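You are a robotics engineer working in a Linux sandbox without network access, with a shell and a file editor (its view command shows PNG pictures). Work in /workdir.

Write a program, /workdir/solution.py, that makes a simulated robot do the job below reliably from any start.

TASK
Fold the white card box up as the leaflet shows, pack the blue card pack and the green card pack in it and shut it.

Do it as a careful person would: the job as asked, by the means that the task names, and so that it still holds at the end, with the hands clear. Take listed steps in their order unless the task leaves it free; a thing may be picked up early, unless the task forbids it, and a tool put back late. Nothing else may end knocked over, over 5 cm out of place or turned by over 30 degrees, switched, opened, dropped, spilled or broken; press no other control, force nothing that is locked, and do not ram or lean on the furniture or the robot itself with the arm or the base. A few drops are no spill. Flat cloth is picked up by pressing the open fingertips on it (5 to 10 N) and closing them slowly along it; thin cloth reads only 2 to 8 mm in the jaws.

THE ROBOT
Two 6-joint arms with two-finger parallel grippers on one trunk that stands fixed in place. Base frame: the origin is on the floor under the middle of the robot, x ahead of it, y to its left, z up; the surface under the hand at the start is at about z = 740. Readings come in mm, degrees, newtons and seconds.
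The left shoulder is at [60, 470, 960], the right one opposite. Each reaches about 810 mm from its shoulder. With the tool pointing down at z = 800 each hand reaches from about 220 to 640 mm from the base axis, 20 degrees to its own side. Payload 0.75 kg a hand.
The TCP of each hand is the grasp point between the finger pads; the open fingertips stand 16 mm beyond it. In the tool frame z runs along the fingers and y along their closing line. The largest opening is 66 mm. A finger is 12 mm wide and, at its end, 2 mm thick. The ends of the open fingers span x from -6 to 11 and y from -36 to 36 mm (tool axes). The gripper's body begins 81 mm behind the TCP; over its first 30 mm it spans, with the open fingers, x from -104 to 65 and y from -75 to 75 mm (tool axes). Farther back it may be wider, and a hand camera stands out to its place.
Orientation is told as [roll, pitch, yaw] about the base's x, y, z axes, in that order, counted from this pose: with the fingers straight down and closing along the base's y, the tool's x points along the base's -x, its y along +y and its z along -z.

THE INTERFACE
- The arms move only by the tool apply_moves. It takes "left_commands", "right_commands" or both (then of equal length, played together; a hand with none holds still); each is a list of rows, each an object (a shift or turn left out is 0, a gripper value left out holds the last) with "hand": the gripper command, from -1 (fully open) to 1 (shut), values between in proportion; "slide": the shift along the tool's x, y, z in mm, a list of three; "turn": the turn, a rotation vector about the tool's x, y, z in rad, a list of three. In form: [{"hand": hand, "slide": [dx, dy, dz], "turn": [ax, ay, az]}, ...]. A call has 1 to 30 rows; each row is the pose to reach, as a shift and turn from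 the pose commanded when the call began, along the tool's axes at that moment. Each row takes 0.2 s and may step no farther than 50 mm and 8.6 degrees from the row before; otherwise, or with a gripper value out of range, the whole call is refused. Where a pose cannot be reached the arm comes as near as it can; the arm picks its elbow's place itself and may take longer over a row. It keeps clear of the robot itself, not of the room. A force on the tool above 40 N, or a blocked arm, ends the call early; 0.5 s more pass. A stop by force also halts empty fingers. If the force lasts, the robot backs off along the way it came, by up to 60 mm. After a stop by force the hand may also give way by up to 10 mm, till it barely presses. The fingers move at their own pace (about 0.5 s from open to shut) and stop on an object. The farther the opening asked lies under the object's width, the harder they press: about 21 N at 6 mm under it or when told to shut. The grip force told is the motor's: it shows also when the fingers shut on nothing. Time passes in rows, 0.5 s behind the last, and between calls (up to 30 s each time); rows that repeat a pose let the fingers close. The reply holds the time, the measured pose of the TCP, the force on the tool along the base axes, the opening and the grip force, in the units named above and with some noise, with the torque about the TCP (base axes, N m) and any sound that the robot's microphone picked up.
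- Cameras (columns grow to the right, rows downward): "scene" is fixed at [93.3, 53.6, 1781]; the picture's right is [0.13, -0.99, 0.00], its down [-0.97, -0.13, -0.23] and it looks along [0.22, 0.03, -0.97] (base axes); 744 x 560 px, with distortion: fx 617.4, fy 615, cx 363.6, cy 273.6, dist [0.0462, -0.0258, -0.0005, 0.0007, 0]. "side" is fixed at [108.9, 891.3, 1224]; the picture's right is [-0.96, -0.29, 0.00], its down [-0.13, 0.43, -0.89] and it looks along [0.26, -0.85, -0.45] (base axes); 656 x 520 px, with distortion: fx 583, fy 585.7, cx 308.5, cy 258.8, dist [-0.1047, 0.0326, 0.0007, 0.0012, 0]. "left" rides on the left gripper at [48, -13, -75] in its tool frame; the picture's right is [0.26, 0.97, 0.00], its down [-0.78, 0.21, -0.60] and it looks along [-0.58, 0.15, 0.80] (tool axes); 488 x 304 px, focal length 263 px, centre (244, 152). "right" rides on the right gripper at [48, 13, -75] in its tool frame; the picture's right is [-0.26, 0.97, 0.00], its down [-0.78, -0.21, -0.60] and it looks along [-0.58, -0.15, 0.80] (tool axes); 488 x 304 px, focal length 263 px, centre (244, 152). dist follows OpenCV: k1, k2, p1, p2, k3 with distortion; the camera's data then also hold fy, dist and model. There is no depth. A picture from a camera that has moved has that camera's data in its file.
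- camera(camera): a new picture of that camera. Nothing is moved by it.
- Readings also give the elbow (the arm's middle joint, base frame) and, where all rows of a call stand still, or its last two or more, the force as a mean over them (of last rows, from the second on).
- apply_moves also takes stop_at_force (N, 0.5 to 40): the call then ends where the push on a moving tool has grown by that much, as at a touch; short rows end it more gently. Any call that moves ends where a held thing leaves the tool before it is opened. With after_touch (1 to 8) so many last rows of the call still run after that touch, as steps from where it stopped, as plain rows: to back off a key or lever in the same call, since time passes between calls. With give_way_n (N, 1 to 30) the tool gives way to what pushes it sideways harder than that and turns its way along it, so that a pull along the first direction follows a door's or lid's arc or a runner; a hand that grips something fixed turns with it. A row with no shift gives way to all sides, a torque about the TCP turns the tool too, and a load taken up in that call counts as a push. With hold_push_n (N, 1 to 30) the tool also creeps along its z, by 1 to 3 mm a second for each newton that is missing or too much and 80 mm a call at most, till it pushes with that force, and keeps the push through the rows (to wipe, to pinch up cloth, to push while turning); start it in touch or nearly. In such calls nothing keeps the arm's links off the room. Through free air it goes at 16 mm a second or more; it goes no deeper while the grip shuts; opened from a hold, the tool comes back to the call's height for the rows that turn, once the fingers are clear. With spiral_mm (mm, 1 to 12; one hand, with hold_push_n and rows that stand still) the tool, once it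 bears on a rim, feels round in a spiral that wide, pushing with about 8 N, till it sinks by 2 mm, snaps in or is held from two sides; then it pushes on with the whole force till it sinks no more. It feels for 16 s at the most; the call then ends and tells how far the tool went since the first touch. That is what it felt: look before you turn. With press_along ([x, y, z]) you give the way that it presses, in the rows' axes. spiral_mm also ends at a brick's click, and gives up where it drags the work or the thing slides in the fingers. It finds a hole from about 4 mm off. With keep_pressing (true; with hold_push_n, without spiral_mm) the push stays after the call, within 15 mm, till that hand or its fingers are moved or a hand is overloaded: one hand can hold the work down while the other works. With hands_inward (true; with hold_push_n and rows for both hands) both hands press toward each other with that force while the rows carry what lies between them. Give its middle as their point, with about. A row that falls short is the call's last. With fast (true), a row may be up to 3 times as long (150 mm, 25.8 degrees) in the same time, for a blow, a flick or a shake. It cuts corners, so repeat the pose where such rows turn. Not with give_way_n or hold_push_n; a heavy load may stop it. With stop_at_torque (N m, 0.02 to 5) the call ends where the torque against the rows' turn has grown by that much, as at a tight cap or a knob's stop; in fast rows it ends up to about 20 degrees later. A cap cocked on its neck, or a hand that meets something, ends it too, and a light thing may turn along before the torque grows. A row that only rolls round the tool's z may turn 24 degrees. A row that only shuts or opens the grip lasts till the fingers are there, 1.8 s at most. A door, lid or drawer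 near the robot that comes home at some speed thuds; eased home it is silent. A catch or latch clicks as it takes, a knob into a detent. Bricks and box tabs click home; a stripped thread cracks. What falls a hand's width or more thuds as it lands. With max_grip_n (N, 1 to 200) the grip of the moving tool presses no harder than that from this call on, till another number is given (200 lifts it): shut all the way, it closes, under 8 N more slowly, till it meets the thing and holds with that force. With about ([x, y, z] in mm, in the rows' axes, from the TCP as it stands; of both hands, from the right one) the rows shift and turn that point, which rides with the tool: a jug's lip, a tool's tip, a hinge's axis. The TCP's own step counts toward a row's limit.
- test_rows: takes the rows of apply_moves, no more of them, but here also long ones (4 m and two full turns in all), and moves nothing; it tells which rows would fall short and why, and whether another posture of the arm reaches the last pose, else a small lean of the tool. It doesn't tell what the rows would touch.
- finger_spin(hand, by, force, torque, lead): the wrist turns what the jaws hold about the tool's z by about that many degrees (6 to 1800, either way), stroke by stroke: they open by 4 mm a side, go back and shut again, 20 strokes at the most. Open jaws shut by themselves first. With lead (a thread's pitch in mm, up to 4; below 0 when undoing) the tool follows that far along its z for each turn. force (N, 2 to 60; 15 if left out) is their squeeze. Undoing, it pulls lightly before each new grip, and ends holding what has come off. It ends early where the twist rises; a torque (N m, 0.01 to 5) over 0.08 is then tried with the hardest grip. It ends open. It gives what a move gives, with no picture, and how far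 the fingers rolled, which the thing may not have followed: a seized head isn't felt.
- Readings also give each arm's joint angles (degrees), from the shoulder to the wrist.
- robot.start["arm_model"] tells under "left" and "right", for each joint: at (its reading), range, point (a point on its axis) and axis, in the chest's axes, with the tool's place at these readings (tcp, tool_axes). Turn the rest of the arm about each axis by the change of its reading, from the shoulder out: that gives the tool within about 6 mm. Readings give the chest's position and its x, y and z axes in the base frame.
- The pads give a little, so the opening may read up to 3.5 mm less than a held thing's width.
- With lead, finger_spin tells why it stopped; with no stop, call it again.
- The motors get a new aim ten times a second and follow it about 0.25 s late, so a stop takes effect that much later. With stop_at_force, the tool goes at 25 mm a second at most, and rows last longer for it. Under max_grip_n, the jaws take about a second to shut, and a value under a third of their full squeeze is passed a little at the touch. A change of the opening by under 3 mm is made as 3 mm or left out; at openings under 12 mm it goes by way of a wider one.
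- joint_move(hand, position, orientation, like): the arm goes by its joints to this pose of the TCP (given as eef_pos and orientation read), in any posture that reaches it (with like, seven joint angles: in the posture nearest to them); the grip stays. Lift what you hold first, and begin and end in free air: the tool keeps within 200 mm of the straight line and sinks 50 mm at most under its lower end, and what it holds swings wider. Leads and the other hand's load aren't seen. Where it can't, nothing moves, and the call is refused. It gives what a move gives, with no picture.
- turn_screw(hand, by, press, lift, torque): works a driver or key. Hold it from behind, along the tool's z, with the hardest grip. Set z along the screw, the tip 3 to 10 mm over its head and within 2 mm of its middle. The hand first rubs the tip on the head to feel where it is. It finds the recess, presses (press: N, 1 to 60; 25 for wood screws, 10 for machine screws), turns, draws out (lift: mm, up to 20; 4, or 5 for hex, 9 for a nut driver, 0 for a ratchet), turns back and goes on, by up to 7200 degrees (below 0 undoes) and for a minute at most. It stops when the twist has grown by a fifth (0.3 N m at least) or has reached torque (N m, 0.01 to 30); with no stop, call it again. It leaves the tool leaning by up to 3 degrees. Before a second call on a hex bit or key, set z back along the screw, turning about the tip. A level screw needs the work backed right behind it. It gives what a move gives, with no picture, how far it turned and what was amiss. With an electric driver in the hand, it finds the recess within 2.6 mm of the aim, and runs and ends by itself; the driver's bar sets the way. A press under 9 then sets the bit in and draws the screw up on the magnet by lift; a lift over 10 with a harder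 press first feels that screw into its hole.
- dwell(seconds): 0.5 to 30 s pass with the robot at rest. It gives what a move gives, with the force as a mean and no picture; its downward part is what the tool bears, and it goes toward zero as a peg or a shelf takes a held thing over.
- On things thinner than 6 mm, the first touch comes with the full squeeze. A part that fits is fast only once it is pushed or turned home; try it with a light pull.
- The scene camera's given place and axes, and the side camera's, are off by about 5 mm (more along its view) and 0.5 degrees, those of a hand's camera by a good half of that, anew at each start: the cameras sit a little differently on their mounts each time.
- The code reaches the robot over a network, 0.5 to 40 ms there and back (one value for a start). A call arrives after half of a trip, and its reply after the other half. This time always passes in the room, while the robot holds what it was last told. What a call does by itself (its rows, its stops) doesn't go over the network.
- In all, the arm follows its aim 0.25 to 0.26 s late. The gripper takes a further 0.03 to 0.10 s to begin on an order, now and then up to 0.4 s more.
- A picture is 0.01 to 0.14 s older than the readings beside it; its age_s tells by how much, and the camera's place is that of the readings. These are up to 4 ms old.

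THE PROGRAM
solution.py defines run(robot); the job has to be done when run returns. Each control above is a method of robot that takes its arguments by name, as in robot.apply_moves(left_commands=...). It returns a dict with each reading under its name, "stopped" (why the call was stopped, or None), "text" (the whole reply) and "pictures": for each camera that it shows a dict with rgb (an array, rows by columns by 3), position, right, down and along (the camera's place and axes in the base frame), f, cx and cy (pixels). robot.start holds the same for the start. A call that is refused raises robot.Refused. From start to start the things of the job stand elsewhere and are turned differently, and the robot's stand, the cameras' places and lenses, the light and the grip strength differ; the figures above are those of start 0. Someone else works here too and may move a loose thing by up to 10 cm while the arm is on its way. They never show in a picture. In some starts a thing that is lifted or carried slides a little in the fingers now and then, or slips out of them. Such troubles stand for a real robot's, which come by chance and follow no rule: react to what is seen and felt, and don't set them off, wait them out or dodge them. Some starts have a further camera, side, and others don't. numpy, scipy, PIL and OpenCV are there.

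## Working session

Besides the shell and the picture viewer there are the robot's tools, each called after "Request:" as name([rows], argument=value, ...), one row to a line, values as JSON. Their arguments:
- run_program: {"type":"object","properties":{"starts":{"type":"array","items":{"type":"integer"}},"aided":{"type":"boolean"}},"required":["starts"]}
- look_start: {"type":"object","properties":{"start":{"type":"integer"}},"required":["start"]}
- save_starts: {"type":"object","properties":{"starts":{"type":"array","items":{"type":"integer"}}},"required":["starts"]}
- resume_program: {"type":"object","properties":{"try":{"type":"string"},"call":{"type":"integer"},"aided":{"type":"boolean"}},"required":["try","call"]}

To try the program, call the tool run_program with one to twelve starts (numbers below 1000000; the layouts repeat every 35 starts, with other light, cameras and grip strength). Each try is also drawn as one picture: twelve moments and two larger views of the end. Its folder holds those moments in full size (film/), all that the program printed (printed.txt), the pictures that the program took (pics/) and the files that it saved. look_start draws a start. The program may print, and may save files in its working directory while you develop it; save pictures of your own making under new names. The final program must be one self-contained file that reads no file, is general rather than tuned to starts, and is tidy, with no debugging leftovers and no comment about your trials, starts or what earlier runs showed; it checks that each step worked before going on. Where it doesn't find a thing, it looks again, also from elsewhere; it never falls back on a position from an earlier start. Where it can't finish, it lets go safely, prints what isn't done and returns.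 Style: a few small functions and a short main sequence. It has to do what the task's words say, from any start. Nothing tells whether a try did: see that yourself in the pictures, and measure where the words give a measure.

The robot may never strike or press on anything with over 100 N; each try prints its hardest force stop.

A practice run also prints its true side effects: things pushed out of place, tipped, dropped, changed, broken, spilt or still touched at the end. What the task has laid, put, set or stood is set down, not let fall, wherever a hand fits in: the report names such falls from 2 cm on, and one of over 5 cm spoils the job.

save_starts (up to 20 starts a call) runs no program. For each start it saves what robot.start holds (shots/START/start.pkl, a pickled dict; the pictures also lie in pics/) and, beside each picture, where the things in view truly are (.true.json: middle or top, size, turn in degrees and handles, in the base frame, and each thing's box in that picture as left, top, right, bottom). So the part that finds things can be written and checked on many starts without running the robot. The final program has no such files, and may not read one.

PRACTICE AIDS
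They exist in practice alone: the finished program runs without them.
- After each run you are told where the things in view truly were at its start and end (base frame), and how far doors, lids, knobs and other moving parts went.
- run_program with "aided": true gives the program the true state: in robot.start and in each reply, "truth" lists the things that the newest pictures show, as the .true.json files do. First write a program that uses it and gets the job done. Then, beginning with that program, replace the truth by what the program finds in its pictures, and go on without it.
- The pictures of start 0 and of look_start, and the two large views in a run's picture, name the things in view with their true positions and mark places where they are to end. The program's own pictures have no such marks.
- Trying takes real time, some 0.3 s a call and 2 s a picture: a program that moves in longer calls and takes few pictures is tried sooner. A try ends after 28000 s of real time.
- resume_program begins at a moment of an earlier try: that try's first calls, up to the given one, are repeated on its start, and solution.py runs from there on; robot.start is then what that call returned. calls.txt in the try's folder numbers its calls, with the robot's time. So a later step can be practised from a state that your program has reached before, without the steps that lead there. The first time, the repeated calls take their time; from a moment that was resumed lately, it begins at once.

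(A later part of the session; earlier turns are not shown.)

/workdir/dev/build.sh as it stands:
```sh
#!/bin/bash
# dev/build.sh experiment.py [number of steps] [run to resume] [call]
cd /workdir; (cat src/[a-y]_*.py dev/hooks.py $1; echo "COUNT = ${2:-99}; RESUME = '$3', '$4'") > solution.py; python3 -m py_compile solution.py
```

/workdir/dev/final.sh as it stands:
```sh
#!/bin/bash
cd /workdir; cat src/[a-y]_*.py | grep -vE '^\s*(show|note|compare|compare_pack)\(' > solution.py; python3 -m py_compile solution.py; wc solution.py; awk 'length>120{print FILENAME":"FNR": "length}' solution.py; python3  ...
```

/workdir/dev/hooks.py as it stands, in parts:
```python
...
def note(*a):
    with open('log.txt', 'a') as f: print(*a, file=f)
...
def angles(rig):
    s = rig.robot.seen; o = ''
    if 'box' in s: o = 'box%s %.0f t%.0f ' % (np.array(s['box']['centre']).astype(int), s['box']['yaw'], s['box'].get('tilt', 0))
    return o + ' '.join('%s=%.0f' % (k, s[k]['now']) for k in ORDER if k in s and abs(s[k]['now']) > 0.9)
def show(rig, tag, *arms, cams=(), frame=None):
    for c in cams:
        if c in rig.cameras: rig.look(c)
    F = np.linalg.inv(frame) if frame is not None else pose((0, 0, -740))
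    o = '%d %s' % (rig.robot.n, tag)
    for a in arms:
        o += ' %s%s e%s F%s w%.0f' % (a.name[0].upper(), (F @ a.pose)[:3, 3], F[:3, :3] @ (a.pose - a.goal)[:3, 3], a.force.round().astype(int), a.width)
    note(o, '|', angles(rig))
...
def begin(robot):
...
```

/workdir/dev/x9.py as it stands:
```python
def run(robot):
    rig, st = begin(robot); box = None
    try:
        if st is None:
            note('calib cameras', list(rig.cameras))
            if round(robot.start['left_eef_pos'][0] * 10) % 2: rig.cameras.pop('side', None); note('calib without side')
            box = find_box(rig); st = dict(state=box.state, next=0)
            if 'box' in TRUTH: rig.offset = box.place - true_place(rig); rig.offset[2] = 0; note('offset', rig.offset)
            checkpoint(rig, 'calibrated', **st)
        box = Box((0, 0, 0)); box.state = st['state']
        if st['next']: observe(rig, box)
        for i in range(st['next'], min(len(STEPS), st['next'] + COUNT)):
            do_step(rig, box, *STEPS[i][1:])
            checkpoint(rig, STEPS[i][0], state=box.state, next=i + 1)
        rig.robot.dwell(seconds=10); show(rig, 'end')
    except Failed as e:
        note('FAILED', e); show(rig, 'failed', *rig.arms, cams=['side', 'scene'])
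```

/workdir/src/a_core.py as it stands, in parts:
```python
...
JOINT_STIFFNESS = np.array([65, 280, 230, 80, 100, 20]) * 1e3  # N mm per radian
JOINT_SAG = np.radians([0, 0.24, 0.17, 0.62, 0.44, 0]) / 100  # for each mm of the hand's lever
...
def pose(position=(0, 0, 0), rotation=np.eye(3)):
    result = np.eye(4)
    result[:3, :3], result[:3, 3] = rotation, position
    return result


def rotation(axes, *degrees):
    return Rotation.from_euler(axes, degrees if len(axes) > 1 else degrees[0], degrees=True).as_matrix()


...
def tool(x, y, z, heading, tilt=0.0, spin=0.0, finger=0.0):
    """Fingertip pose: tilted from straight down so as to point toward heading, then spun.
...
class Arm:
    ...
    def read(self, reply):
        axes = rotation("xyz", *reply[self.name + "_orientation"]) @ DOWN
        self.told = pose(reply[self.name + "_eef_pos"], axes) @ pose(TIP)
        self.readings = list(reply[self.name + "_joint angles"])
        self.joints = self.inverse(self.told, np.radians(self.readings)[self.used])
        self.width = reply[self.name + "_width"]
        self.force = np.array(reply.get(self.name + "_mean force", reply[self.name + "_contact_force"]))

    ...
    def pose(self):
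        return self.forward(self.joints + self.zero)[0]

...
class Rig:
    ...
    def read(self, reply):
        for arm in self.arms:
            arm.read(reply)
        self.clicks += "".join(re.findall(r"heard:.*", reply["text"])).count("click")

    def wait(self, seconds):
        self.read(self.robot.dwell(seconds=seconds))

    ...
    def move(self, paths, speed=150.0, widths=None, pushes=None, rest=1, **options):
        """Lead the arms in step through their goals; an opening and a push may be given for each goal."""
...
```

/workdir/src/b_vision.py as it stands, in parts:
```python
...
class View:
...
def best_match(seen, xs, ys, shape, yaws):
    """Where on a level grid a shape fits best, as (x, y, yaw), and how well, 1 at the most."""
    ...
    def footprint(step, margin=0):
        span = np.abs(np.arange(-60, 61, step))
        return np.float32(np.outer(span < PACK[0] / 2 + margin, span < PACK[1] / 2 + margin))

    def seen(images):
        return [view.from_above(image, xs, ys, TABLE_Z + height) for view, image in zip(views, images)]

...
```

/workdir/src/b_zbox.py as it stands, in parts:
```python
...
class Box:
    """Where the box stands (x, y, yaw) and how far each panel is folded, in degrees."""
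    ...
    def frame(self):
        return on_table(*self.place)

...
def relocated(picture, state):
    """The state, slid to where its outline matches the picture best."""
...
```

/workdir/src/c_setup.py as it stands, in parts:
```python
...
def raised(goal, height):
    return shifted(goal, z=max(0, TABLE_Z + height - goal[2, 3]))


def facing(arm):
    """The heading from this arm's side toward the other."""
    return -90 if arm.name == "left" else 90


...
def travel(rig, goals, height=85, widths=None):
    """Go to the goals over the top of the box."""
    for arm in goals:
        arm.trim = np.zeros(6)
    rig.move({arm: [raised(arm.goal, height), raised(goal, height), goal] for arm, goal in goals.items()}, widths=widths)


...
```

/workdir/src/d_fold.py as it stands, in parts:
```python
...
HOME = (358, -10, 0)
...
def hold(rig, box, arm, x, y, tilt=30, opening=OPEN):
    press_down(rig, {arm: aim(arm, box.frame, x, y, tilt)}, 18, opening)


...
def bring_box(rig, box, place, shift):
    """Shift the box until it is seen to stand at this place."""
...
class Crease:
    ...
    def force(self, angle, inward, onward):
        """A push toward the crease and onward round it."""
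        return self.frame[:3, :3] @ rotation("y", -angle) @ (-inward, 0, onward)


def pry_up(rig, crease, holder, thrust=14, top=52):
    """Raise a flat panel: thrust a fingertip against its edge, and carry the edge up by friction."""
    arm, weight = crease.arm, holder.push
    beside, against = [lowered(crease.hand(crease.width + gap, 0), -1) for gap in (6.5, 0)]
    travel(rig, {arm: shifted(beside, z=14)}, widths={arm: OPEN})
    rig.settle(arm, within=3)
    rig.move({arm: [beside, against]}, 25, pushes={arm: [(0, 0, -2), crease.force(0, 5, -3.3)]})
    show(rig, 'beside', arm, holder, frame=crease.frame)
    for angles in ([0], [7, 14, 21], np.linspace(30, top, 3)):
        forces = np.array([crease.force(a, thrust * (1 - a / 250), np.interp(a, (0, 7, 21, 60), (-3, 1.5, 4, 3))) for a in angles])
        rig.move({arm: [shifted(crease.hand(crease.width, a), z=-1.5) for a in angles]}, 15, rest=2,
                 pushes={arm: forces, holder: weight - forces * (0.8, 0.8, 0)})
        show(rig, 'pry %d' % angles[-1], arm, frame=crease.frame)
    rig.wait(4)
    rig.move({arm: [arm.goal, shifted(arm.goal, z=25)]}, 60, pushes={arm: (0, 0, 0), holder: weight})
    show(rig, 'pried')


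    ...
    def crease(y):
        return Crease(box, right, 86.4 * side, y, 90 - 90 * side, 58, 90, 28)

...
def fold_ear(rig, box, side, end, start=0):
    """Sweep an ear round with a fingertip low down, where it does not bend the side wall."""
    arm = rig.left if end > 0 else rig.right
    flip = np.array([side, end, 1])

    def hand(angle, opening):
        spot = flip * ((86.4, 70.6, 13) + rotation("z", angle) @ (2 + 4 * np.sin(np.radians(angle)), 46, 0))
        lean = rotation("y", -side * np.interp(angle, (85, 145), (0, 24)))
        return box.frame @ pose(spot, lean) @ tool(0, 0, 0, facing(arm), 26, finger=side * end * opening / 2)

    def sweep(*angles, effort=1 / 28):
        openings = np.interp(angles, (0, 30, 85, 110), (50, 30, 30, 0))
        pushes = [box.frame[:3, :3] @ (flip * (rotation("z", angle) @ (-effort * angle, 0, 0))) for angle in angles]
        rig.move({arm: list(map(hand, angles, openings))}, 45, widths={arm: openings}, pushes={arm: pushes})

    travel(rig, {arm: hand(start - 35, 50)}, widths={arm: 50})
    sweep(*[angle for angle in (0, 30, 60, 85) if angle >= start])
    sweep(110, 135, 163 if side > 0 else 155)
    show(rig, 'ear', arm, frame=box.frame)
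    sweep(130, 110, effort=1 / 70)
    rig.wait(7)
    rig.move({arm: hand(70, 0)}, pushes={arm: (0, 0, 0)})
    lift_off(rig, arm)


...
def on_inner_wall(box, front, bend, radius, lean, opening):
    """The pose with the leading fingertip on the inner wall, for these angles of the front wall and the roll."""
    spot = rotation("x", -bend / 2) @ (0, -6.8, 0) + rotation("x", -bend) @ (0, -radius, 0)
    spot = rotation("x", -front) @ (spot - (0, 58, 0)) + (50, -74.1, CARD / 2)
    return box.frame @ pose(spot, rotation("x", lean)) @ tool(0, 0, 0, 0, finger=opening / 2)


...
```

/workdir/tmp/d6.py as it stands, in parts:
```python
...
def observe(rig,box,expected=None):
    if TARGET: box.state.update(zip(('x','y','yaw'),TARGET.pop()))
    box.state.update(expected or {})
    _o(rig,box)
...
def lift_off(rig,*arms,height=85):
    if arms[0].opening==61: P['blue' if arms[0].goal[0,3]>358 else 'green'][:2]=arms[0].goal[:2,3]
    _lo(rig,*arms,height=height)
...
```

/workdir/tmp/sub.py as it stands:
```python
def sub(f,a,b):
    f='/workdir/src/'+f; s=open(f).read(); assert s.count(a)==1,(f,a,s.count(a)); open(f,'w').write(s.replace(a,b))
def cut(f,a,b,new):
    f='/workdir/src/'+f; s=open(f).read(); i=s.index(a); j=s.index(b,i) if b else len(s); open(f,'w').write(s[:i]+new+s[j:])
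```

```bash
cd /workdir && cat > dev/x11.py <<'E'
def ear_trial(rig, box, side, end, zs, leans=(0, 24), top=160):
    arm = rig.left if end > 0 else rig.right
    flip = np.array([side, end, 1]); key = 'e' + 'NF'[side > 0] + 'FB'[end > 0]; sk = 'S' + 'NF'[side > 0]
    def hand(angle, opening):
        spot = flip * ((86.4, 70.6, np.interp(angle, (0, 85, 163), zs)) + rotation("z", angle) @ (2 + 4 * np.sin(np.radians(angle)), 46, 0))
        lean = rotation("y", -side * np.interp(angle, (85, 145), leans))
        return box.frame @ pose(spot, lean) @ tool(0, 0, 0, facing(arm), 26, finger=side * end * opening / 2)
    def tell(tag):
        s = rig.robot.seen; F = np.linalg.inv(box.frame)
        note(rig.robot.n, key, tag, 'side %.0f ear %.0f' % (s.get(sk, {}).get('now', -99), s.get(key, {}).get('now', -99)), 'e', (F[:3, :3] @ (arm.pose - arm.goal)[:3, 3]).round().astype(int), 'F', arm.force.round().astype(int))
    def sweep(*angles, effort=1 / 28):
        openings = np.interp(angles, (0, 30, 85, 110), (50, 30, 30, 0))
        pushes = [box.frame[:3, :3] @ (flip * (rotation("z", angle) @ (-effort * angle, 0, 0))) for angle in angles]
        rig.move({arm: list(map(hand, angles, openings))}, 45, widths={arm: openings}, pushes={arm: pushes}); tell(angles[-1])
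    note('trial', zs, leans)
    travel(rig, {arm: hand(-45, 50)}, widths={arm: 50})
    sweep(0, 30, 60); sweep(85); sweep(110); sweep(135); sweep(148); sweep(top)
    sweep(130, 110, effort=1 / 70)
    rig.wait(7)
    rig.move({arm: hand(70, 0)}, pushes={arm: (0, 0, 0)})
    lift_off(rig, arm); tell('after')
def run(robot):
    rig, st = begin(robot); left, right = rig.arms
    box = Box((0, 0, 0)); box.state = st['state']; observe(rig, box)
    bring_box(rig, box, HOME, slide)
    hold(rig, box, rig.right, 0, -55, 38)
    for t in TRIALS[:2]: ear_trial(rig, box, *t)
    observe(rig, box, {'far side': 75, 'near side': 75, 'far back ear': 88, 'near back ear': 88})
    hold(rig, box, rig.left, 0, 57, 38, 0)
    for t in TRIALS[2:]: ear_trial(rig, box, *t)
TRIALS = [(1, 1, (24, 24, 12), (0, 24), 163), (-1, 1, (13, 13, 13), (0, 24), 155), (1, -1, (20, 26, 20), (0, 24), 163), (-1, -1, (24, 24, 12), (0, 24), 155)]
E
dev/build.sh dev/x11.py 1 058_start52 109
```

```text
(no output)
```

Request:
resume_program(try="058_start52", call=109, aided=true)

```text
start 52: the program ran to its end; ended at 416 s after 62 calls; force stops 0; side effects: order box is still touched; picture: runs/059_start52/film.png
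truly, at the start (base frame, mm): white card box middle [370.0, 29.0, 741.0], turned -24.0 degrees; blue card pack middle [483.0, -287.0, 748.0], turned -96.0 degrees; white card box inside top [370.0, 31.0, 743.0], turned -24.0 degrees; green card pack middle [373.0, 426.0, 748.0], turned 54.0 degrees; white card box wall top middle [314.0, -94.0, 741.0], turned to -0.0 degrees (shut 90.0, open 0.0); white card box front wall middle [327.0, -65.0, 741.0], turned to -0.0 degrees (shut 90.0, open 0.0); white card box inner wall middle [301.0, -124.0, 741.0], turned to -0.0 degrees (shut 90.0, open 0.0); white card box right front ear middle [434.0, -110.0, 741.0], turned to -0.0 degrees (shut 90.0, open 0.0); white card box left front ear middle [223.0, -15.0, 741.0], turned to -0.0 degrees (shut 90.0, open 0.0); white card box right side middle [475.0, -18.0, 741.0], turned to -0.0 degrees (shut 90.0, open 0.0); white card box left back ear middle [306.0, 168.0, 741.0], turned to 0.0 degrees (shut 90.0, open 0.0); white card box left side middle [264.0, 77.0, 741.0], turned to -0.0 degrees (shut 90.0, open 0.0); white card box back wall middle [412.0, 123.0, 741.0], turned to -0.0 degrees (shut 90.0, open 0.0); white card box left lid wing middle [359.0, 259.0, 741.0], turned to 0.0 degrees (shut 90.0, open 0.0); white card box lid middle [452.0, 213.0, 741.0], turned to -0.0 degrees (shut 90.0, open 0.0); white card box right back ear middle [516.0, 73.0, 741.0], turned to 0.0 degrees (shut 90.0, open 0.0)
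truly, at the end (base frame, mm): white card box middle [361.0, -16.0, 741.0], turned 4.0 degrees; blue card pack middle [483.0, -343.0, 748.0], turned -96.0 degrees; white card box inside top [361.0, -14.0, 743.0], turned 4.0 degrees; green card pack middle [375.0, 524.0, 748.0], turned 54.0 degrees; white card box back wall middle [354.0, 87.0, 742.0], turned to 0.0 degrees (shut 90.0, open 0.0); white card box left back ear middle [290.0, 50.0, 777.0], turned to 91.9 degrees (shut 90.0, open 0.0); white card box left front ear middle [299.0, -90.0, 777.0], turned to 90.8 degrees (shut 90.0, open 0.0); white card box right back ear middle [425.0, 60.0, 779.0], turned to 89.0 degrees (shut 90.0, open 0.0); white card box front wall middle [367.0, -119.0, 742.0], turned to 0.0 degrees (shut 90.0, open 0.0); white card box left side middle [266.0, -22.0, 770.0], turned to 74.2 degrees (shut 90.0, open 0.0); white card box wall top middle [369.0, -151.0, 742.0], turned to 0.0 degrees (shut 90.0, open 0.0); white card box right side middle [458.0, -9.0, 769.0], turned to 68.8 degrees (shut 90.0, open 0.0); white card box inner wall middle [372.0, -183.0, 742.0], turned to -0.0 degrees (shut 90.0, open 0.0); white card box right front ear middle [435.0, -84.0, 779.0], turned to 85.7 degrees (shut 90.0, open 0.0); white card box lid middle [348.0, 185.0, 742.0], turned to -0.0 degrees (shut 90.0, open 0.0); white card box left lid wing middle [244.0, 182.0, 742.0], turned to 0.1 degrees (shut 90.0, open 0.0)
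truly, parts that move: white card box wall top turns from 90 (shut) to 0 (open) degrees: -0 at the start, -0.1 to -0 on the way, 0 at the end; white card box front wall turns from 90 (shut) to 0 (open) degrees: -0 at the start, -0 to -0 on the way, 0 at the end; white card box inner wall turns from 90 (shut) to 0 (open) degrees: -0 at the start, -0 to 0.2 on the way, -0 at the end; white card box right front ear turns from 90 (shut) to 0 (open) degrees: -0 at the start, -7.6 to 167.1 on the way, 85.7 at the end; white card box left front ear turns from 90 (shut) to 0 (open) degrees: -0 at the start, -9.6 to 172 on the way, 90.8 at the end; white card box right side turns from 90 (shut) to 0 (open) degrees: -0 at the start, -0 to 138.4 on the way, 68.8 at the end; white card box left back ear turns from 90 (shut) to 0 (open) degrees: 0 at the start, -9.5 to 172 on the way, 91.9 at the end; white card box left side turns from 90 (shut) to 0 (open) degrees: -0 at the start, -0 to 139.4 on the way, 74.2 at the end
```

```bash
cd /workdir && dev/log.sh '' '.' | head -50
```

```text
===== runs/059_start52
resumed ('058_start52', '109')
114 [351.8 -14.6 23.3] err[0.8 0.2 0.3] SF:83 SN:84
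120 [361.2 -13.6 4. ] err[ 0.1 0.2 -0. ] SN:77
trial (24, 24, 12) (0, 24)
124 eFB 60 side 90 ear 68 e [-2 -3 0] F [ 4 -2 -4]
125 eFB 85 side 82 ear 94 e [-3 -6 2] F [-3 4 2]
126 eFB 110 side 74 ear 114 e [-4 -7 4] F [-4 3 1]
127 eFB 135 side 74 ear 138 e [ 6 -2 5] F [-3 2 1]
128 eFB 148 side 74 ear 152 e [10 1 5] F [-2 3 2]
129 eFB 163 side 69 ear 172 e [14 5 5] F [-3 3 2]
130 eFB 110 side 69 ear 112 e [ 0 -3 1] F [ 2 -2 -2]
133 eFB after side 69 ear 89 e [ 2 1 -1] F [ 1 0 -2]
trial (13, 13, 13) (0, 24)
 near 134 {'Lplate': 3}
135 eNB 60 side 87 ear 63 e [ 0 -2 1] F [-3 3 1]
136 eNB 85 side 83 ear 92 e [-1 -4 3] F [-3 4 1]
137 eNB 110 side 80 ear 121 e [-6 -6 2] F [-2 3 1]
138 eNB 135 side 77 ear 154 e [-15 -8 2] F [-1 3 1]
139 eNB 148 side 77 ear 169 e [-18 -7 1] F [-1 4 0]
140 eNB 155 side 72 ear 172 e [-16 -7 1] F [2 1 1]
141 eNB 110 side 72 ear 114 e [-3 -2 0] F [ 2 -3 -2]
144 eNB after side 72 ear 92 e [1 0 0] F [ 0 0 -2]
147 [362.7 -13. 4. ] err[ 1.6 -0.2 -0. ] SF:70 SN:72 eFB:90 eNB:90
trial (20, 26, 20) (0, 24)
151 eFF 60 side 86 ear 67 e [-3 3 0] F [ 4 2 -2]
152 eFF 85 side 82 ear 93 e [-5 6 1] F [-1 -1 0]
153 eFF 110 side 79 ear 113 e [-3 5 2] F [0 0 0]
154 eFF 135 side 76 ear 136 e [5 3 5] F [0 0 1]
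155 eFF 148 side 74 ear 149 e [ 9 -1 6] F [-2 -2 1]
156 eFF 163 side 69 ear 167 e [14 -6 7] F [-3 -3 1]
157 eFF 110 side 69 ear 110 e [0 2 2] F [ 0 0 -2]
160 eFF after side 69 ear 86 e [1 1 0] F [ 0 0 -1]
trial (24, 24, 12) (0, 24)
162 eNF 60 side 90 ear 63 e [0 2 1] F [-3 -3 1]
163 eNF 85 side 83 ear 90 e [-1 4 2] F [-2 -3 0]
164 eNF 110 side 79 ear 120 e [-7 7 1] F [-2 -3 1]
165 eNF 135 side 79 ear 147 e [-11 7 1] F [-2 -3 1]
166 eNF 148 side 78 ear 166 e [-17 10 0] F [-2 -3 2]
167 eNF 155 side 74 ear 172 e [-16 7 -2] F [4 2 1]
168 eNF 110 side 74 ear 115 e [-4 4 -1] F [ 3 2 -2]
171 eNF after side 74 ear 91 e [-2 1 -1] F [ 0 1 -2]
checkpoints least fit 0.84
```

```bash
cd /workdir && python3 - <<'E'
exec(open('tmp/sub.py').read())
sub('d_fold.py','''        spot = flip * ((86.4, 70.6, 13) + rotation("z", angle) @ (2 + 4 * np.sin(np.radians(angle)), 46, 0))
''','''        height = np.interp(angle, (85, 163), (25, 12))
        spot = flip * ((86.4, 70.6, height) + rotation("z", angle) @ (2 + 4 * np.sin(np.radians(angle)), 46, 0))
''')
sub('d_fold.py','travel(rig, {arm: hand(start - 35, 50)}, widths={arm: 50})','travel(rig, {arm: hand(start - 48, 63)}, widths={arm: 63})')
E
awk 'length>120 && !/^ *(show|note)\(/ {print FILENAME":"FNR": "$0}' src/*.py
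```

```text
src/a_core.py:136:         lag = jacobian[:3].T @ push / JOINT_STIFFNESS - JOINT_SAG * levers + self.drag * (1, levers[1] / 400, 1, 1, 1, 1)
src/b_vision.py:34:             panels[f"{name} {word} ear"] = (name + " side", (0, 70.6 * end), (end, 0), (ear * (side, end))[::side * end])
src/b_vision.py:196:     (x, y, _), match = best_match(np.max(seen(colours), 0), xs, ys, 2 * footprint(4) - footprint(4, 8), range(0, 180, 15))
src/b_zbox.py:129:         return max((relocated(evidence[0], guess | {"yaw": guess["yaw"] + turn}) for turn in range(-30, 31, 3)), key=merit)
src/c_setup.py:31:     rig.move({arm: [raised(arm.goal, height), raised(goal, height), goal] for arm, goal in goals.items()}, widths=widths)
src/c_setup.py:39:     rig.move({arm: [arm.goal, raised(arm.goal, 90), goals[arm]] for arm in arms}, 180, pushes={arm: (0, 0, 0) for arm in arms})
src/d_fold.py:87:         forces = np.array([crease.force(a, thrust * (1 - a / 250), np.interp(a, (0, 7, 21, 60), (-3, 1.5, 4, 3))) for a in angles])
src/d_fold.py:106:     rig.move({arm: [crease.hand(radius, a) for a in np.linspace(top, 70, 4)]}, 50, pushes={arm: (0, 0, 0), holder: weight})
src/d_fold.py:199:     """Push the front wall upright by its far end, and on, so that the crease along its top gives before the next one."""
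src/d_fold.py:211:     for way, push in (([(15, 0), (35, 0)], 1), ([(55, 5), (75, 10)], 3), ([(88, 15)], 5), ([(90, 35)], 5), ([(90, 55)], 4)):
src/d_fold.py:212:         rig.move({right: [hand(*stop) for stop in way]}, 40, pushes={right: (0, push, 0), left: (0, -push, -16)}, rest=2)
src/d_fold.py:249:     for way in ([(50, 30, 48, 32, 62), (70, 40, 48, 26, 62), (84, 55, 48, 18, 62), (85, 75, 48, 14, 62), (85, 90, 48, 10, 62)],
src/d_fold.py:251:         rig.move({right: [on_inner_wall(box, *stop) for stop in way]}, 30, widths={right: [stop[-1] for stop in way]}, rest=2)
src/e_lid.py:108:     way = [box.frame @ tool(*rotation("x", back) @ (0, 44, -3) + (0, 74.1, 0), -90, 50, 90) for back in (35, 55, 75, 90)]
src/e_lid.py:125:     rig.move({right: round_flap + [on_lid(box, right, 50, 90, 60, 32, 20)]}, 80, widths={right: 40}, pushes={right: (0, 0, 0), left: (0, 0, -2)})
src/e_lid.py:134:     rig.move({right: [shifted(right.goal, y=-20, z=4), shifted(right.goal, y=-20, z=45)]}, 50, pushes={right: (0, 0, 0), left: (0, 0, -5)})
src/g_main.py:16:     ("roll the front in and lock its tabs", roll_front, {name: (60, TRAY[name]) for name in TRAY} | {"front": (80, 90)}),
```

```bash
cd /workdir && python3 - <<'E'
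exec(open('tmp/sub.py').read())
sub('a_core.py','''        lag = jacobian[:3].T @ push / JOINT_STIFFNESS - JOINT_SAG * levers + self.drag * (1, levers[1] / 400, 1, 1, 1, 1)
''','''        friction = self.drag * (1, levers[1] / 400, 1, 1, 1, 1)
        lag = jacobian[:3].T @ push / JOINT_STIFFNESS - JOINT_SAG * levers + friction
''')
sub('b_vision.py','''            panels[f"{name} {word} ear"] = (name + " side", (0, 70.6 * end), (end, 0), (ear * (side, end))[::side * end])
''','''            outline = (ear * (side, end))[::side * end]
            panels[f"{name} {word} ear"] = (name + " side", (0, 70.6 * end), (end, 0), outline)
''')
sub('b_vision.py','''    (x, y, _), match = best_match(np.max(seen(colours), 0), xs, ys, 2 * footprint(4) - footprint(4, 8), range(0, 180, 15))
''','''    shape = 2 * footprint(4) - footprint(4, 8)
    (x, y, _), match = best_match(np.max(seen(colours), 0), xs, ys, shape, range(0, 180, 15))
''')
sub('b_zbox.py','''        return max((relocated(evidence[0], guess | {"yaw": guess["yaw"] + turn}) for turn in range(-30, 31, 3)), key=merit)
''','''        yaws = guess["yaw"] + np.arange(-30, 31, 3)
        return max((relocated(evidence[0], guess | {"yaw": yaw}) for yaw in yaws), key=merit)
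''')
sub('c_setup.py','''    rig.move({arm: [raised(arm.goal, height), raised(goal, height), goal] for arm, goal in goals.items()}, widths=widths)
''','''    paths = {arm: [raised(arm.goal, height), raised(goal, height), goal] for arm, goal in goals.items()}
    rig.move(paths, widths=widths)
''')
sub('c_setup.py','''goals[arm]] for arm in arms}, 180, pushes=''','''goals[arm]] for arm in arms}, 180,
             pushes=''')
sub('d_fold.py','''        forces = np.array([crease.force(a, thrust * (1 - a / 250), np.interp(a, (0, 7, 21, 60), (-3, 1.5, 4, 3))) for a in angles])
''','''        lifts = np.interp(angles, (0, 7, 21, 60), (-3, 1.5, 4, 3))
        forces = np.array([crease.force(a, 14 * (1 - a / 250), lift) for a, lift in zip(angles, lifts)])
''')
sub('d_fold.py','def pry_up(rig, crease, holder, thrust=14, top=52):','def pry_up(rig, crease, holder):')
sub('d_fold.py','np.linspace(30, top, 3)','[30, 41, 52]')
sub('d_fold.py','''np.linspace(top, 70, 4)]}, 50, pushes=''','''np.linspace(top, 70, 4)]}, 50,
             pushes=''')
sub('d_fold.py','''Push the front wall upright by its far end, and on, so that the crease along its top gives before the next one.''','''Push the front wall upright by its far end, and on until the crease along its top gives.''')
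sub('d_fold.py','''([(88, 15)], 5), ([(90, 35)], 5)''','''([(88, 15)], 5),
                      ([(90, 35)], 5)''')
sub('d_fold.py','''in way]}, 40, pushes={right: (0, push, 0), left: (0, -push, -16)}, rest=2)''','''in way]}, 40, rest=2,
                 pushes={right: (0, push, 0), left: (0, -push, -16)})''')
cut('d_fold.py','''    for way in ([(50, 30, 48''','''        show(rig, 'roll\'''','''    up = [(50, 30, 48, 32, 62), (70, 40, 48, 26, 62), (84, 55, 48, 18, 62), (85, 75, 48, 14, 62), (85, 90, 48, 10, 62)]
    over = [(86, 110, 47, 6, 62), (87, 130, 46, 2, 56), (88, 150, 45, -2, 42)]
    for way in (up, over):
        rig.move({right: [on_inner_wall(box, *stop) for stop in way]}, 30, rest=2,
                 widths={right: [stop[-1] for stop in way]})
''')
sub('e_lid.py','''-90, 50, 90) for back in (35''','''-90, 50, 90)
           for back in (35''')
sub('e_lid.py','''widths={right: 40}, pushes=''','''widths={right: 40},
             pushes=''')
sub('e_lid.py','''z=45)]}, 50, pushes=''','''z=45)]}, 50,
             pushes=''')
sub('g_main.py','"roll the front in and lock its tabs"','"roll the front in and lock it"')
E
dev/final.sh; dev/build.sh dev/x9.py; python3 tmp/d6.py 0 | head -30; ls tmp/*leaf* 2>/dev/null
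```

```text
 1346  8194 62825 solution.py
python3.13: No module named pyflakes
raise the far side
    aside blue [ 341. -277.   79.] (np.float64(340.0), np.float64(-420.0))
    aside green [415. 431. -54.] (np.float64(485.0), np.float64(430.0))
    .. {'Lleaf': 7}
    parked {'Lleaf': 7}
raise the near side
    held {'Lwrist': 10}
    .. {'Lwrist': 10}
    parked {'Lwrist': 10}
fold the back ears in
    ear {'Lwrist': 10}
    ear {'Lwrist': 11}
fold the front ears in
    ear {'Rwrist': 8}
    ear {'Rwrist': 9}
raise the front
    lifted {'Rtable': 11}
    under {'Rtable': 11}
    parked {'step': 10}
roll the front in and lock it
    seated {'Rjump': 9, 'hands': 11}
square the back ears
    ear {'Lwrist': 10}
    ear {'Lwrist': 11}
raise the back
    lifted {'Ltable': 11}
    under {'Ltable': 11}
    parked {'step': 10}
lay the lid open
fold the far wing in
```

Request:
run_program(starts=[52,67,68,69,70,71,72,73,74,75,76,77], aided=true)

```text
start 52: the program ran to its end; ended at 1081 s after 400 calls; force stops 0; side effects: none; picture: runs/060_start52/film.png
truly, at the start (base frame, mm): white card box middle [370.0, 29.0, 741.0], turned -24.0 degrees; blue card pack middle [483.0, -287.0, 748.0], turned -96.0 degrees; white card box inside top [370.0, 31.0, 743.0], turned -24.0 degrees; green card pack middle [373.0, 426.0, 748.0], turned 54.0 degrees; white card box wall top middle [314.0, -94.0, 741.0], turned to -0.0 degrees (shut 90.0, open 0.0); white card box front wall middle [327.0, -65.0, 741.0], turned to -0.0 degrees (shut 90.0, open 0.0); white card box inner wall middle [301.0, -124.0, 741.0], turned to -0.0 degrees (shut 90.0, open 0.0); white card box right front ear middle [434.0, -110.0, 741.0], turned to -0.0 degrees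 (shut 90.0, open 0.0); white card box left front ear middle [223.0, -15.0, 741.0], turned to -0.0 degrees (shut 90.0, open 0.0); white card box right side middle [475.0, -18.0, 741.0], turned to -0.0 degrees (shut 90.0, open 0.0); white card box left back ear middle [306.0, 168.0, 741.0], turned to 0.0 degrees (shut 90.0, open 0.0); white card box left side middle [264.0, 77.0, 741.0], turned to -0.0 degrees (shut 90.0, open 0.0); white card box back wall middle [412.0, 123.0, 741.0], turned to -0.0 degrees (shut 90.0, open 0.0); white card box left lid wing middle [359.0, 259.0, 741.0], turned to 0.0 degrees (shut 90.0, open 0.0); white card box lid middle [452.0, 213.0, 741.0], turned to -0.0 degrees (shut 90.0, open 0.0); white card box right back ear middle [516.0, 73.0, 741.0], turned to 0.0 degrees (shut 90.0, open 0.0)
truly, at the end (base frame, mm): white card box middle [353.0, -17.0, 741.0], turned 0.0 degrees; green card pack middle [321.0, -9.0, 751.0], turned -91.0 degrees; white card box wall top middle [353.0, -88.0, 799.0], turned to 93.9 degrees (shut 90.0, open 0.0); white card box front wall middle [353.0, -91.0, 771.0], turned to 89.5 degrees (shut 90.0, open 0.0); corner carton middle [760.0, -455.0, 762.0], turned -94.0 degrees; white card box inner wall middle [353.0, -84.0, 770.0], turned to 85.4 degrees (shut 90.0, open 0.0); white card box lid flap middle [353.0, -80.0, 773.0], turned to 87.1 degrees (shut 90.0, open 0.0); wax tin middle [760.0, -350.0, 767.0], turned -79.0 degrees
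truly, parts that move: white card box wall top turns from 90 (shut) to 0 (open) degrees: -0 at the start, -0.1 to 96.7 on the way, 93.9 at the end; white card box front wall turns from 90 (shut) to 0 (open) degrees: -0 at the start, -0 to 90.7 on the way, 89.5 at the end; white card box inner wall turns from 90 (shut) to 0 (open) degrees: -0 at the start, -0 to 109.8 on the way, 85.4 at the end; white card box right front ear turns from 90 (shut) to 0 (open) degrees: -0 at the start, -5.9 to 169.2 on the way, 89.6 at the end; white card box left front ear turns from 90 (shut) to 0 (open) degrees: -0 at the start, -6.6 to 172 on the way, 89.6 at the end; white card box right side turns from 90 (shut) to 0 (open) degrees: -0 at the start, -0 to 137.6 on the way, 89.7 at the end; white card box left back ear turns from 90 (shut) to 0 (open) degrees: 0 at the start, -6.6 to 172 on the way, 90.5 at the end; white card box left side turns from 90 (shut) to 0 (open) degrees: -0 at the start, -0 to 138 on the way, 89.7 at the end

start 67: the program ran to its end; ended at 1242 s after 429 calls; force stops 1, the hardest at 40 N; side effects: none; picture: runs/060_start67/film.png
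truly, at the start (base frame, mm): white card box middle [345.0, 41.0, 741.0], turned 2.0 degrees; blue card pack middle [427.0, -232.0, 748.0], turned -13.0 degrees; white card box inside top [345.0, 43.0, 743.0], turned 2.0 degrees; green card pack middle [368.0, 496.0, 748.0], turned 152.0 degrees; white card box lid middle [338.0, 242.0, 741.0], turned to -0.0 degrees (shut 90.0, open 0.0); white card box back wall middle [342.0, 144.0, 741.0], turned to -0.0 degrees (shut 90.0, open 0.0); white card box lid flap middle [334.0, 335.0, 741.0], turned to 0.0 degrees (shut 90.0, open 0.0); white card box left lid wing middle [234.0, 242.0, 741.0], turned to 0.0 degrees (shut 90.0, open 0.0); white card box right lid wing middle [442.0, 249.0, 741.0], turned to 0.0 degrees (shut 90.0, open 0.0); white card box left front ear middle [234.0, -63.0, 741.0], turned to -0.0 degrees (shut 90.0, open 0.0); white card box front wall middle [349.0, -62.0, 741.0], turned to -0.0 degrees (shut 90.0, open 0.0); white card box wall top middle [351.0, -95.0, 741.0], turned to -0.0 degrees (shut 90.0, open 0.0); white card box left side middle [230.0, 37.0, 741.0], turned to -0.0 degrees (shut 90.0, open 0.0); white card box inner wall middle [352.0, -126.0, 741.0], turned to -0.0 degrees (shut 90.0, open 0.0); white card box left back ear middle [226.0, 137.0, 741.0], turned to 0.0 degrees (shut 90.0, open 0.0); white card box right back ear middle [457.0, 145.0, 741.0], turned to 0.0 degrees (shut 90.0, open 0.0)
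truly, at the end (base frame, mm): white card box middle [346.0, -18.0, 741.0], turned 0.0 degrees; blue card pack middle [383.0, -14.0, 751.0], turned 89.0 degrees; white card box inside top [346.0, -16.0, 743.0], turned 0.0 degrees; green card pack middle [314.0, -9.0, 751.0], turned 90.0 degrees; corner carton middle [660.0, -455.0, 762.0], turned -94.0 degrees; wax tin middle [660.0, -350.0, 767.0], turned -79.0 degrees; chalk tub middle [740.0, 530.0, 777.0], turned -96.0 degrees; white card box wall top middle [346.0, -89.0, 799.0], turned to 93.9 degrees (shut 90.0, open 0.0); staple carton middle [660.0, -240.0, 762.0], turned -103.0 degrees; white card box front wall middle [346.0, -92.0, 771.0], turned to 89.5 degrees (shut 90.0, open 0.0); white card box right front ear middle [403.0, -89.0, 771.0], turned to 89.6 degrees (shut 90.0, open 0.0); white card box inner wall middle [346.0, -85.0, 770.0], turned to 85.4 degrees (shut 90.0, open 0.0); white card box lid flap middle [346.0, -81.0, 773.0], turned to 86.9 degrees (shut 90.0, open 0.0); white card box left front ear middle [289.0, -89.0, 771.0], turned to 89.6 degrees (shut 90.0, open 0.0); paste tub middle [760.0, -450.0, 777.0], turned -82.0 degrees
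truly, parts that move: white card box lid turns from 90 (shut) to 0 (open) degrees: -0 at the start, -2.1 to 92.8 on the way, 92.8 at the end; white card box back wall turns from 90 (shut) to 0 (open) degrees: -0 at the start, -1.3 to 90.5 on the way, 87.9 at the end; white card box lid flap turns from 90 (shut) to 0 (open) degrees: 0 at the start, 0 to 118.4 on the way, 86.9 at the end; white card box left lid wing turns from 90 (shut) to 0 (open) degrees: 0 at the start, 0 to 148.7 on the way, 88.4 at the end; white card box right lid wing turns from 90 (shut) to 0 (open) degrees: 0 at the start, 0 to 149 on the way, 88.9 at the end; white card box left front ear turns from 90 (shut) to 0 (open) degrees: -0 at the start, -6.7 to 172 on the way, 89.6 at the end; white card box front wall turns from 90 (shut) to 0 (open) degrees: -0 at the start, -0 to 90.7 on the way, 89.5 at the end; white card box wall top turns from 90 (shut) to 0 (open) degrees: -0 at the start, -0.1 to 97.4 on the way, 93.9 at the end

start 68: the program ran to its end; ended at 1078 s after 380 calls; force stops 0; side effects: none; picture: runs/060_start68/film.png
truly, at the start (base frame, mm): white card box middle [396.0, 67.0, 741.0], turned 10.0 degrees; blue card pack middle [338.0, -229.0, 748.0], turned -69.0 degrees; white card box inside top [396.0, 68.0, 743.0], turned 10.0 degrees; green card pack middle [316.0, 559.0, 748.0], turned -130.0 degrees; white card box lid flap middle [344.0, 357.0, 741.0], turned to 0.0 degrees (shut 90.0, open 0.0); white card box right lid wing middle [462.0, 286.0, 741.0], turned to 0.0 degrees (shut 90.0, open 0.0); white card box left front ear middle [300.0, -52.0, 741.0], turned to -0.0 degrees (shut 90.0, open 0.0); white card box lid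 middle [361.0, 265.0, 741.0], turned to -0.0 degrees (shut 90.0, open 0.0); white card box left side middle [282.0, 47.0, 741.0], turned to -0.0 degrees (shut 90.0, open 0.0); white card box front wall middle [414.0, -35.0, 741.0], turned to -0.0 degrees (shut 90.0, open 0.0); white card box wall top middle [420.0, -67.0, 741.0], turned to -0.0 degrees (shut 90.0, open 0.0); white card box inner wall middle [425.0, -98.0, 741.0], turned to -0.0 degrees (shut 90.0, open 0.0); white card box left back ear middle [265.0, 145.0, 741.0], turned to 0.0 degrees (shut 90.0, open 0.0); white card box right back ear middle [492.0, 186.0, 741.0], turned to 0.0 degrees (shut 90.0, open 0.0); white card box left lid wing middle [258.0, 250.0, 741.0], turned to 0.0 degrees (shut 90.0, open 0.0); white card box back wall middle [378.0, 168.0, 741.0], turned to -0.0 degrees (shut 90.0, open 0.0)
truly, at the end (base frame, mm): white card box middle [355.0, -10.0, 741.0], turned 1.0 degrees; blue card pack middle [393.0, -1.0, 751.0], turned -89.0 degrees; white card box inside top [355.0, -8.0, 743.0], turned 1.0 degrees; green card pack middle [323.0, -1.0, 751.0], turned 91.0 degrees; corner carton middle [710.0, -405.0, 762.0], turned -94.0 degrees; wax tin middle [710.0, -300.0, 767.0], turned -79.0 degrees; white card box wall top middle [356.0, -81.0, 799.0], turned to 93.9 degrees (shut 90.0, open 0.0); white card box front wall middle [356.0, -84.0, 771.0], turned to 89.5 degrees (shut 90.0, open 0.0); white card box right front ear middle [413.0, -80.0, 771.0], turned to 89.6 degrees (shut 90.0, open 0.0); white card box inner wall middle [356.0, -77.0, 770.0], turned to 85.4 degrees (shut 90.0, open 0.0); white card box left front ear middle [298.0, -81.0, 771.0], turned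 to 89.6 degrees (shut 90.0, open 0.0); white card box lid flap middle [356.0, -72.0, 772.0], turned to 86.4 degrees (shut 90.0, open 0.0)
truly, parts that move: white card box lid flap turns from 90 (shut) to 0 (open) degrees: 0 at the start, 0 to 118 on the way, 86.4 at the end; white card box right lid wing turns from 90 (shut) to 0 (open) degrees: 0 at the start, 0 to 152.7 on the way, 90.9 at the end; white card box left front ear turns from 90 (shut) to 0 (open) degrees: -0 at the start, -7.2 to 172 on the way, 89.6 at the end; white card box lid turns from 90 (shut) to 0 (open) degrees: -0 at the start, -2.1 to 92.5 on the way, 92.5 at the end; white card box left side turns from 90 (shut) to 0 (open) degrees: -0 at the start, -0 to 138.2 on the way, 89.6 at the end; white card box front wall turns from 90 (shut) to 0 (open) degrees: -0 at the start, -0 to 90.6 on the way, 89.5 at the end; white card box wall top turns from 90 (shut) to 0 (open) degrees: -0 at the start, -0.1 to 95.1 on the way, 93.9 at the end; white card box inner wall turns from 90 (shut) to 0 (open) degrees: -0 at the start, -0 to 111.2 on the way, 85.4 at the end

start 69: the program ran to its end; ended at 1250 s after 463 calls; force stops 0; side effects: none; picture: runs/060_start69/film.png
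truly, at the start (base frame, mm): white card box middle [400.0, 32.0, 741.0], turned 18.0 degrees; blue card pack middle [364.0, -252.0, 748.0], turned 95.0 degrees; white card box inside top [399.0, 34.0, 743.0], turned 18.0 degrees; green card pack middle [347.0, 419.0, 748.0], turned -106.0 degrees; white card box back wall middle [368.0, 130.0, 741.0], turned to -0.0 degrees (shut 90.0, open 0.0); white card box lid middle [337.0, 223.0, 741.0], turned to -0.0 degrees (shut 90.0, open 0.0); white card box left lid wing middle [237.0, 194.0, 741.0], turned to 0.0 degrees (shut 90.0, open 0.0); white card box left back ear middle [259.0, 91.0, 741.0], turned to 0.0 degrees (shut 90.0, open 0.0); white card box right lid wing middle [434.0, 259.0, 741.0], turned to 0.0 degrees (shut 90.0, open 0.0); white card box lid flap middle [308.0, 312.0, 741.0], turned to -0.0 degrees (shut 90.0, open 0.0); white card box right back ear middle [478.0, 164.0, 741.0], turned to 0.0 degrees (shut 90.0, open 0.0); white card box left front ear middle [322.0, -99.0, 741.0], turned to -0.0 degrees (shut 90.0, open 0.0); white card box left side middle [290.0, -4.0, 741.0], turned to -0.0 degrees (shut 90.0, open 0.0); white card box right side middle [510.0, 69.0, 741.0], turned to -0.0 degrees (shut 90.0, open 0.0); white card box front wall middle [432.0, -66.0, 741.0], turned to -0.0 degrees (shut 90.0, open 0.0); white card box wall top middle [443.0, -97.0, 741.0], turned to -0.0 degrees (shut 90.0, open 0.0)
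truly, at the end (base frame, mm): green card pack middle [322.0, -6.0, 751.0], turned -90.0 degrees; white card box wall top middle [355.0, -88.0, 799.0], turned to 92.3 degrees (shut 90.0, open 0.0); white card box front wall middle [355.0, -91.0, 771.0], turned to 89.5 degrees (shut 90.0, open 0.0); white card box inner wall middle [355.0, -84.0, 771.0], turned to 87.0 degrees (shut 90.0, open 0.0); corner carton middle [760.0, -455.0, 762.0], turned -94.0 degrees; white card box lid flap middle [355.0, -80.0, 777.0], turned to 88.4 degrees (shut 90.0, open 0.0); wax tin middle [760.0, -350.0, 767.0], turned -79.0 degrees
truly, parts that move: white card box back wall turns from 90 (shut) to 0 (open) degrees: -0 at the start, -0.6 to 90.5 on the way, 89.1 at the end; white card box lid turns from 90 (shut) to 0 (open) degrees: -0 at the start, -2.2 to 90.9 on the way, 90.9 at the end; white card box left lid wing turns from 90 (shut) to 0 (open) degrees: 0 at the start, 0 to 150.1 on the way, 89.4 at the end; white card box left back ear turns from 90 (shut) to 0 (open) degrees: 0 at the start, -7.1 to 172 on the way, 93.8 at the end; white card box right lid wing turns from 90 (shut) to 0 (open) degrees: 0 at the start, 0 to 150.8 on the way, 89.9 at the end; white card box lid flap turns from 90 (shut) to 0 (open) degrees: -0 at the start, -0 to 122.4 on the way, 88.4 at the end; white card box right back ear turns from 90 (shut) to 0 (open) degrees: 0 at the start, -4.9 to 172 on the way, 92.3 at the end; white card box left front ear turns from 90 (shut) to 0 (open) degrees: -0 at the start, -7.2 to 172 on the way, 89.6 at the end

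start 70: the program ran to its end; ended at 1105 s after 416 calls; force stops 0; side effects: none; picture: runs/060_start70/film.png
truly, at the start (base frame, mm): white card box middle [316.0, 9.0, 741.0], turned -10.0 degrees; blue card pack middle [341.0, -277.0, 748.0], turned 79.0 degrees; white card box inside top [316.0, 11.0, 743.0], turned -10.0 degrees; green card pack middle [415.0, 431.0, 748.0], turned -54.0 degrees; white card box lid middle [349.0, 208.0, 741.0], turned to -0.0 degrees (shut 90.0, open 0.0); white card box lid flap middle [365.0, 300.0, 741.0], turned to 0.0 degrees (shut 90.0, open 0.0); white card box back wall middle [333.0, 111.0, 741.0], turned to -0.0 degrees (shut 90.0, open 0.0); white card box front wall middle [298.0, -93.0, 741.0], turned to -0.0 degrees (shut 90.0, open 0.0); white card box right lid wing middle [452.0, 194.0, 741.0], turned to 0.0 degrees (shut 90.0, open 0.0); white card box wall top middle [293.0, -125.0, 741.0], turned to -0.0 degrees (shut 90.0, open 0.0); white card box left lid wing middle [247.0, 228.0, 741.0], turned to 0.0 degrees (shut 90.0, open 0.0); white card box right front ear middle [413.0, -109.0, 741.0], turned to -0.0 degrees (shut 90.0, open 0.0); white card box inner wall middle [288.0, -156.0, 741.0], turned to -0.0 degrees (shut 90.0, open 0.0); white card box right side middle [430.0, -10.0, 741.0], turned to -0.0 degrees (shut 90.0, open 0.0); white card box right back ear middle [446.0, 89.0, 741.0], turned to 0.0 degrees (shut 90.0, open 0.0); white card box left back ear middle [218.0, 127.0, 741.0], turned to 0.0 degrees (shut 90.0, open 0.0)
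truly, at the end (base frame, mm): green card pack middle [318.0, 2.0, 751.0], turned -89.0 degrees; corner carton middle [660.0, -455.0, 762.0], turned -94.0 degrees; wax tin middle [660.0, -350.0, 767.0], turned -79.0 degrees; staple carton middle [660.0, -240.0, 762.0], turned -103.0 degrees; chalk tub middle [740.0, 530.0, 777.0], turned -96.0 degrees; white card box wall top middle [351.0, -78.0, 799.0], turned to 93.8 degrees (shut 90.0, open 0.0); paste tub middle [760.0, -450.0, 777.0], turned -82.0 degrees; white card box front wall middle [351.0, -82.0, 771.0], turned to 89.5 degrees (shut 90.0, open 0.0); white card box inner wall middle [351.0, -74.0, 770.0], turned to 85.5 degrees (shut 90.0, open 0.0); white card box lid flap middle [351.0, -70.0, 776.0], turned to 88.0 degrees (shut 90.0, open 0.0); leaflet middle [614.0, 183.0, 873.0], turned -92.0 degrees; eyelet carton middle [760.0, -340.0, 762.0], turned -88.0 degrees
truly, parts that move: white card box lid turns from 90 (shut) to 0 (open) degrees: -0 at the start, -1.1 to 91.3 on the way, 91.3 at the end; white card box lid flap turns from 90 (shut) to 0 (open) degrees: 0 at the start, 0 to 118.8 on the way, 88 at the end; white card box back wall turns from 90 (shut) to 0 (open) degrees: -0 at the start, -0.9 to 90.5 on the way, 88.2 at the end; white card box front wall turns from 90 (shut) to 0 (open) degrees: -0 at the start, -0 to 90.6 on the way, 89.5 at the end; white card box right lid wing turns from 90 (shut) to 0 (open) degrees: 0 at the start, 0 to 152.5 on the way, 90.9 at the end; white card box wall top turns from 90 (shut) to 0 (open) degrees: -0 at the start, -0.1 to 96.6 on the way, 93.8 at the end; white card box left lid wing turns from 90 (shut) to 0 (open) degrees: 0 at the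 start, 0 to 152.4 on the way, 90.8 at the end; white card box right front ear turns from 90 (shut) to 0 (open) degrees: -0 at the start, -5.8 to 168.8 on the way, 89.6 at the end

start 71: the program ran to its end; ended at 1066 s after 373 calls; force stops 0; side effects: none; picture: runs/060_start71/film.png
truly, at the start (base frame, mm): white card box middle [292.0, 60.0, 741.0], turned -18.0 degrees; blue card pack middle [403.0, -284.0, 748.0], turned 70.0 degrees; white card box inside top [293.0, 61.0, 743.0], turned -18.0 degrees; green card pack middle [479.0, 382.0, 748.0], turned 104.0 degrees; white card box right front ear middle [372.0, -70.0, 741.0], turned to -0.0 degrees (shut 90.0, open 0.0); white card box back wall middle [323.0, 158.0, 741.0], turned to -0.0 degrees (shut 90.0, open 0.0); white card box lid middle [353.0, 252.0, 741.0], turned to -0.0 degrees (shut 90.0, open 0.0); white card box wall top middle [251.0, -70.0, 741.0], turned to -0.0 degrees (shut 90.0, open 0.0); white card box inner wall middle [242.0, -100.0, 741.0], turned to -0.0 degrees (shut 90.0, open 0.0); white card box right lid wing middle [453.0, 224.0, 741.0], turned to 0.0 degrees (shut 90.0, open 0.0); white card box front wall middle [261.0, -39.0, 741.0], turned to -0.0 degrees (shut 90.0, open 0.0); white card box right back ear middle [433.0, 120.0, 741.0], turned to 0.0 degrees (shut 90.0, open 0.0); white card box right side middle [403.0, 25.0, 741.0], turned to -0.0 degrees (shut 90.0, open 0.0); white card box lid flap middle [381.0, 341.0, 741.0], turned to 0.0 degrees (shut 90.0, open 0.0); white card box left lid wing middle [255.0, 286.0, 741.0], turned to 0.0 degrees (shut 90.0, open 0.0); white card box left back ear middle [212.0, 190.0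, 741.0], turned to 0.0 degrees (shut 90.0, open 0.0)
truly, at the end (base frame, mm): white card box middle [356.0, -14.0, 741.0], turned 0.0 degrees; blue card pack middle [397.0, -6.0, 751.0], turned 89.0 degrees; white card box inside top [356.0, -12.0, 743.0], turned 0.0 degrees; green card pack middle [325.0, -8.0, 751.0], turned 89.0 degrees; corner carton middle [660.0, -455.0, 762.0], turned -94.0 degrees; wax tin middle [660.0, -350.0, 767.0], turned -79.0 degrees; chalk tub middle [740.0, 530.0, 777.0], turned -96.0 degrees; staple carton middle [660.0, -240.0, 762.0], turned -103.0 degrees; white card box wall top middle [356.0, -85.0, 799.0], turned to 93.9 degrees (shut 90.0, open 0.0); paste tub middle [760.0, -450.0, 777.0], turned -82.0 degrees; white card box front wall middle [356.0, -88.0, 771.0], turned to 89.5 degrees (shut 90.0, open 0.0); white card box right front ear middle [414.0, -85.0, 771.0], turned to 89.6 degrees (shut 90.0, open 0.0); white card box inner wall middle [356.0, -81.0, 770.0], turned to 85.4 degrees (shut 90.0, open 0.0); white card box lid flap middle [356.0, -77.0, 775.0], turned to 87.9 degrees (shut 90.0, open 0.0); eyelet carton middle [760.0, -340.0, 762.0], turned -88.0 degrees
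truly, parts that move: white card box right front ear turns from 90 (shut) to 0 (open) degrees: -0 at the start, -6.4 to 168.4 on the way, 89.6 at the end; white card box back wall turns from 90 (shut) to 0 (open) degrees: -0 at the start, -1.3 to 90.5 on the way, 88.3 at the end; white card box lid turns from 90 (shut) to 0 (open) degrees: -0 at the start, -2.1 to 91.1 on the way, 91.1 at the end; white card box wall top turns from 90 (shut) to 0 (open) degrees: -0 at the start, -0.1 to 95.4 on the way, 93.9 at the end; white card box inner wall turns from 90 (shut) to 0 (open) degrees: -0 at the start, -0.1 to 111 on the way, 85.4 at the end; white card box right lid wing turns from 90 (shut) to 0 (open) degrees: 0 at the start, 0 to 152.7 on the way, 90.9 at the end; white card box front wall turns from 90 (shut) to 0 (open) degrees: -0 at the start, -0 to 90.6 on the way, 89.5 at the end; white card box right back ear turns from 90 (shut) to 0 (open) degrees: 0 at the start, -6.4 to 172 on the way, 92.6 at the end

start 72: the program ran to its end; ended at 567 s after 205 calls; force stops 0; side effects: none; picture: runs/060_start72/film.png
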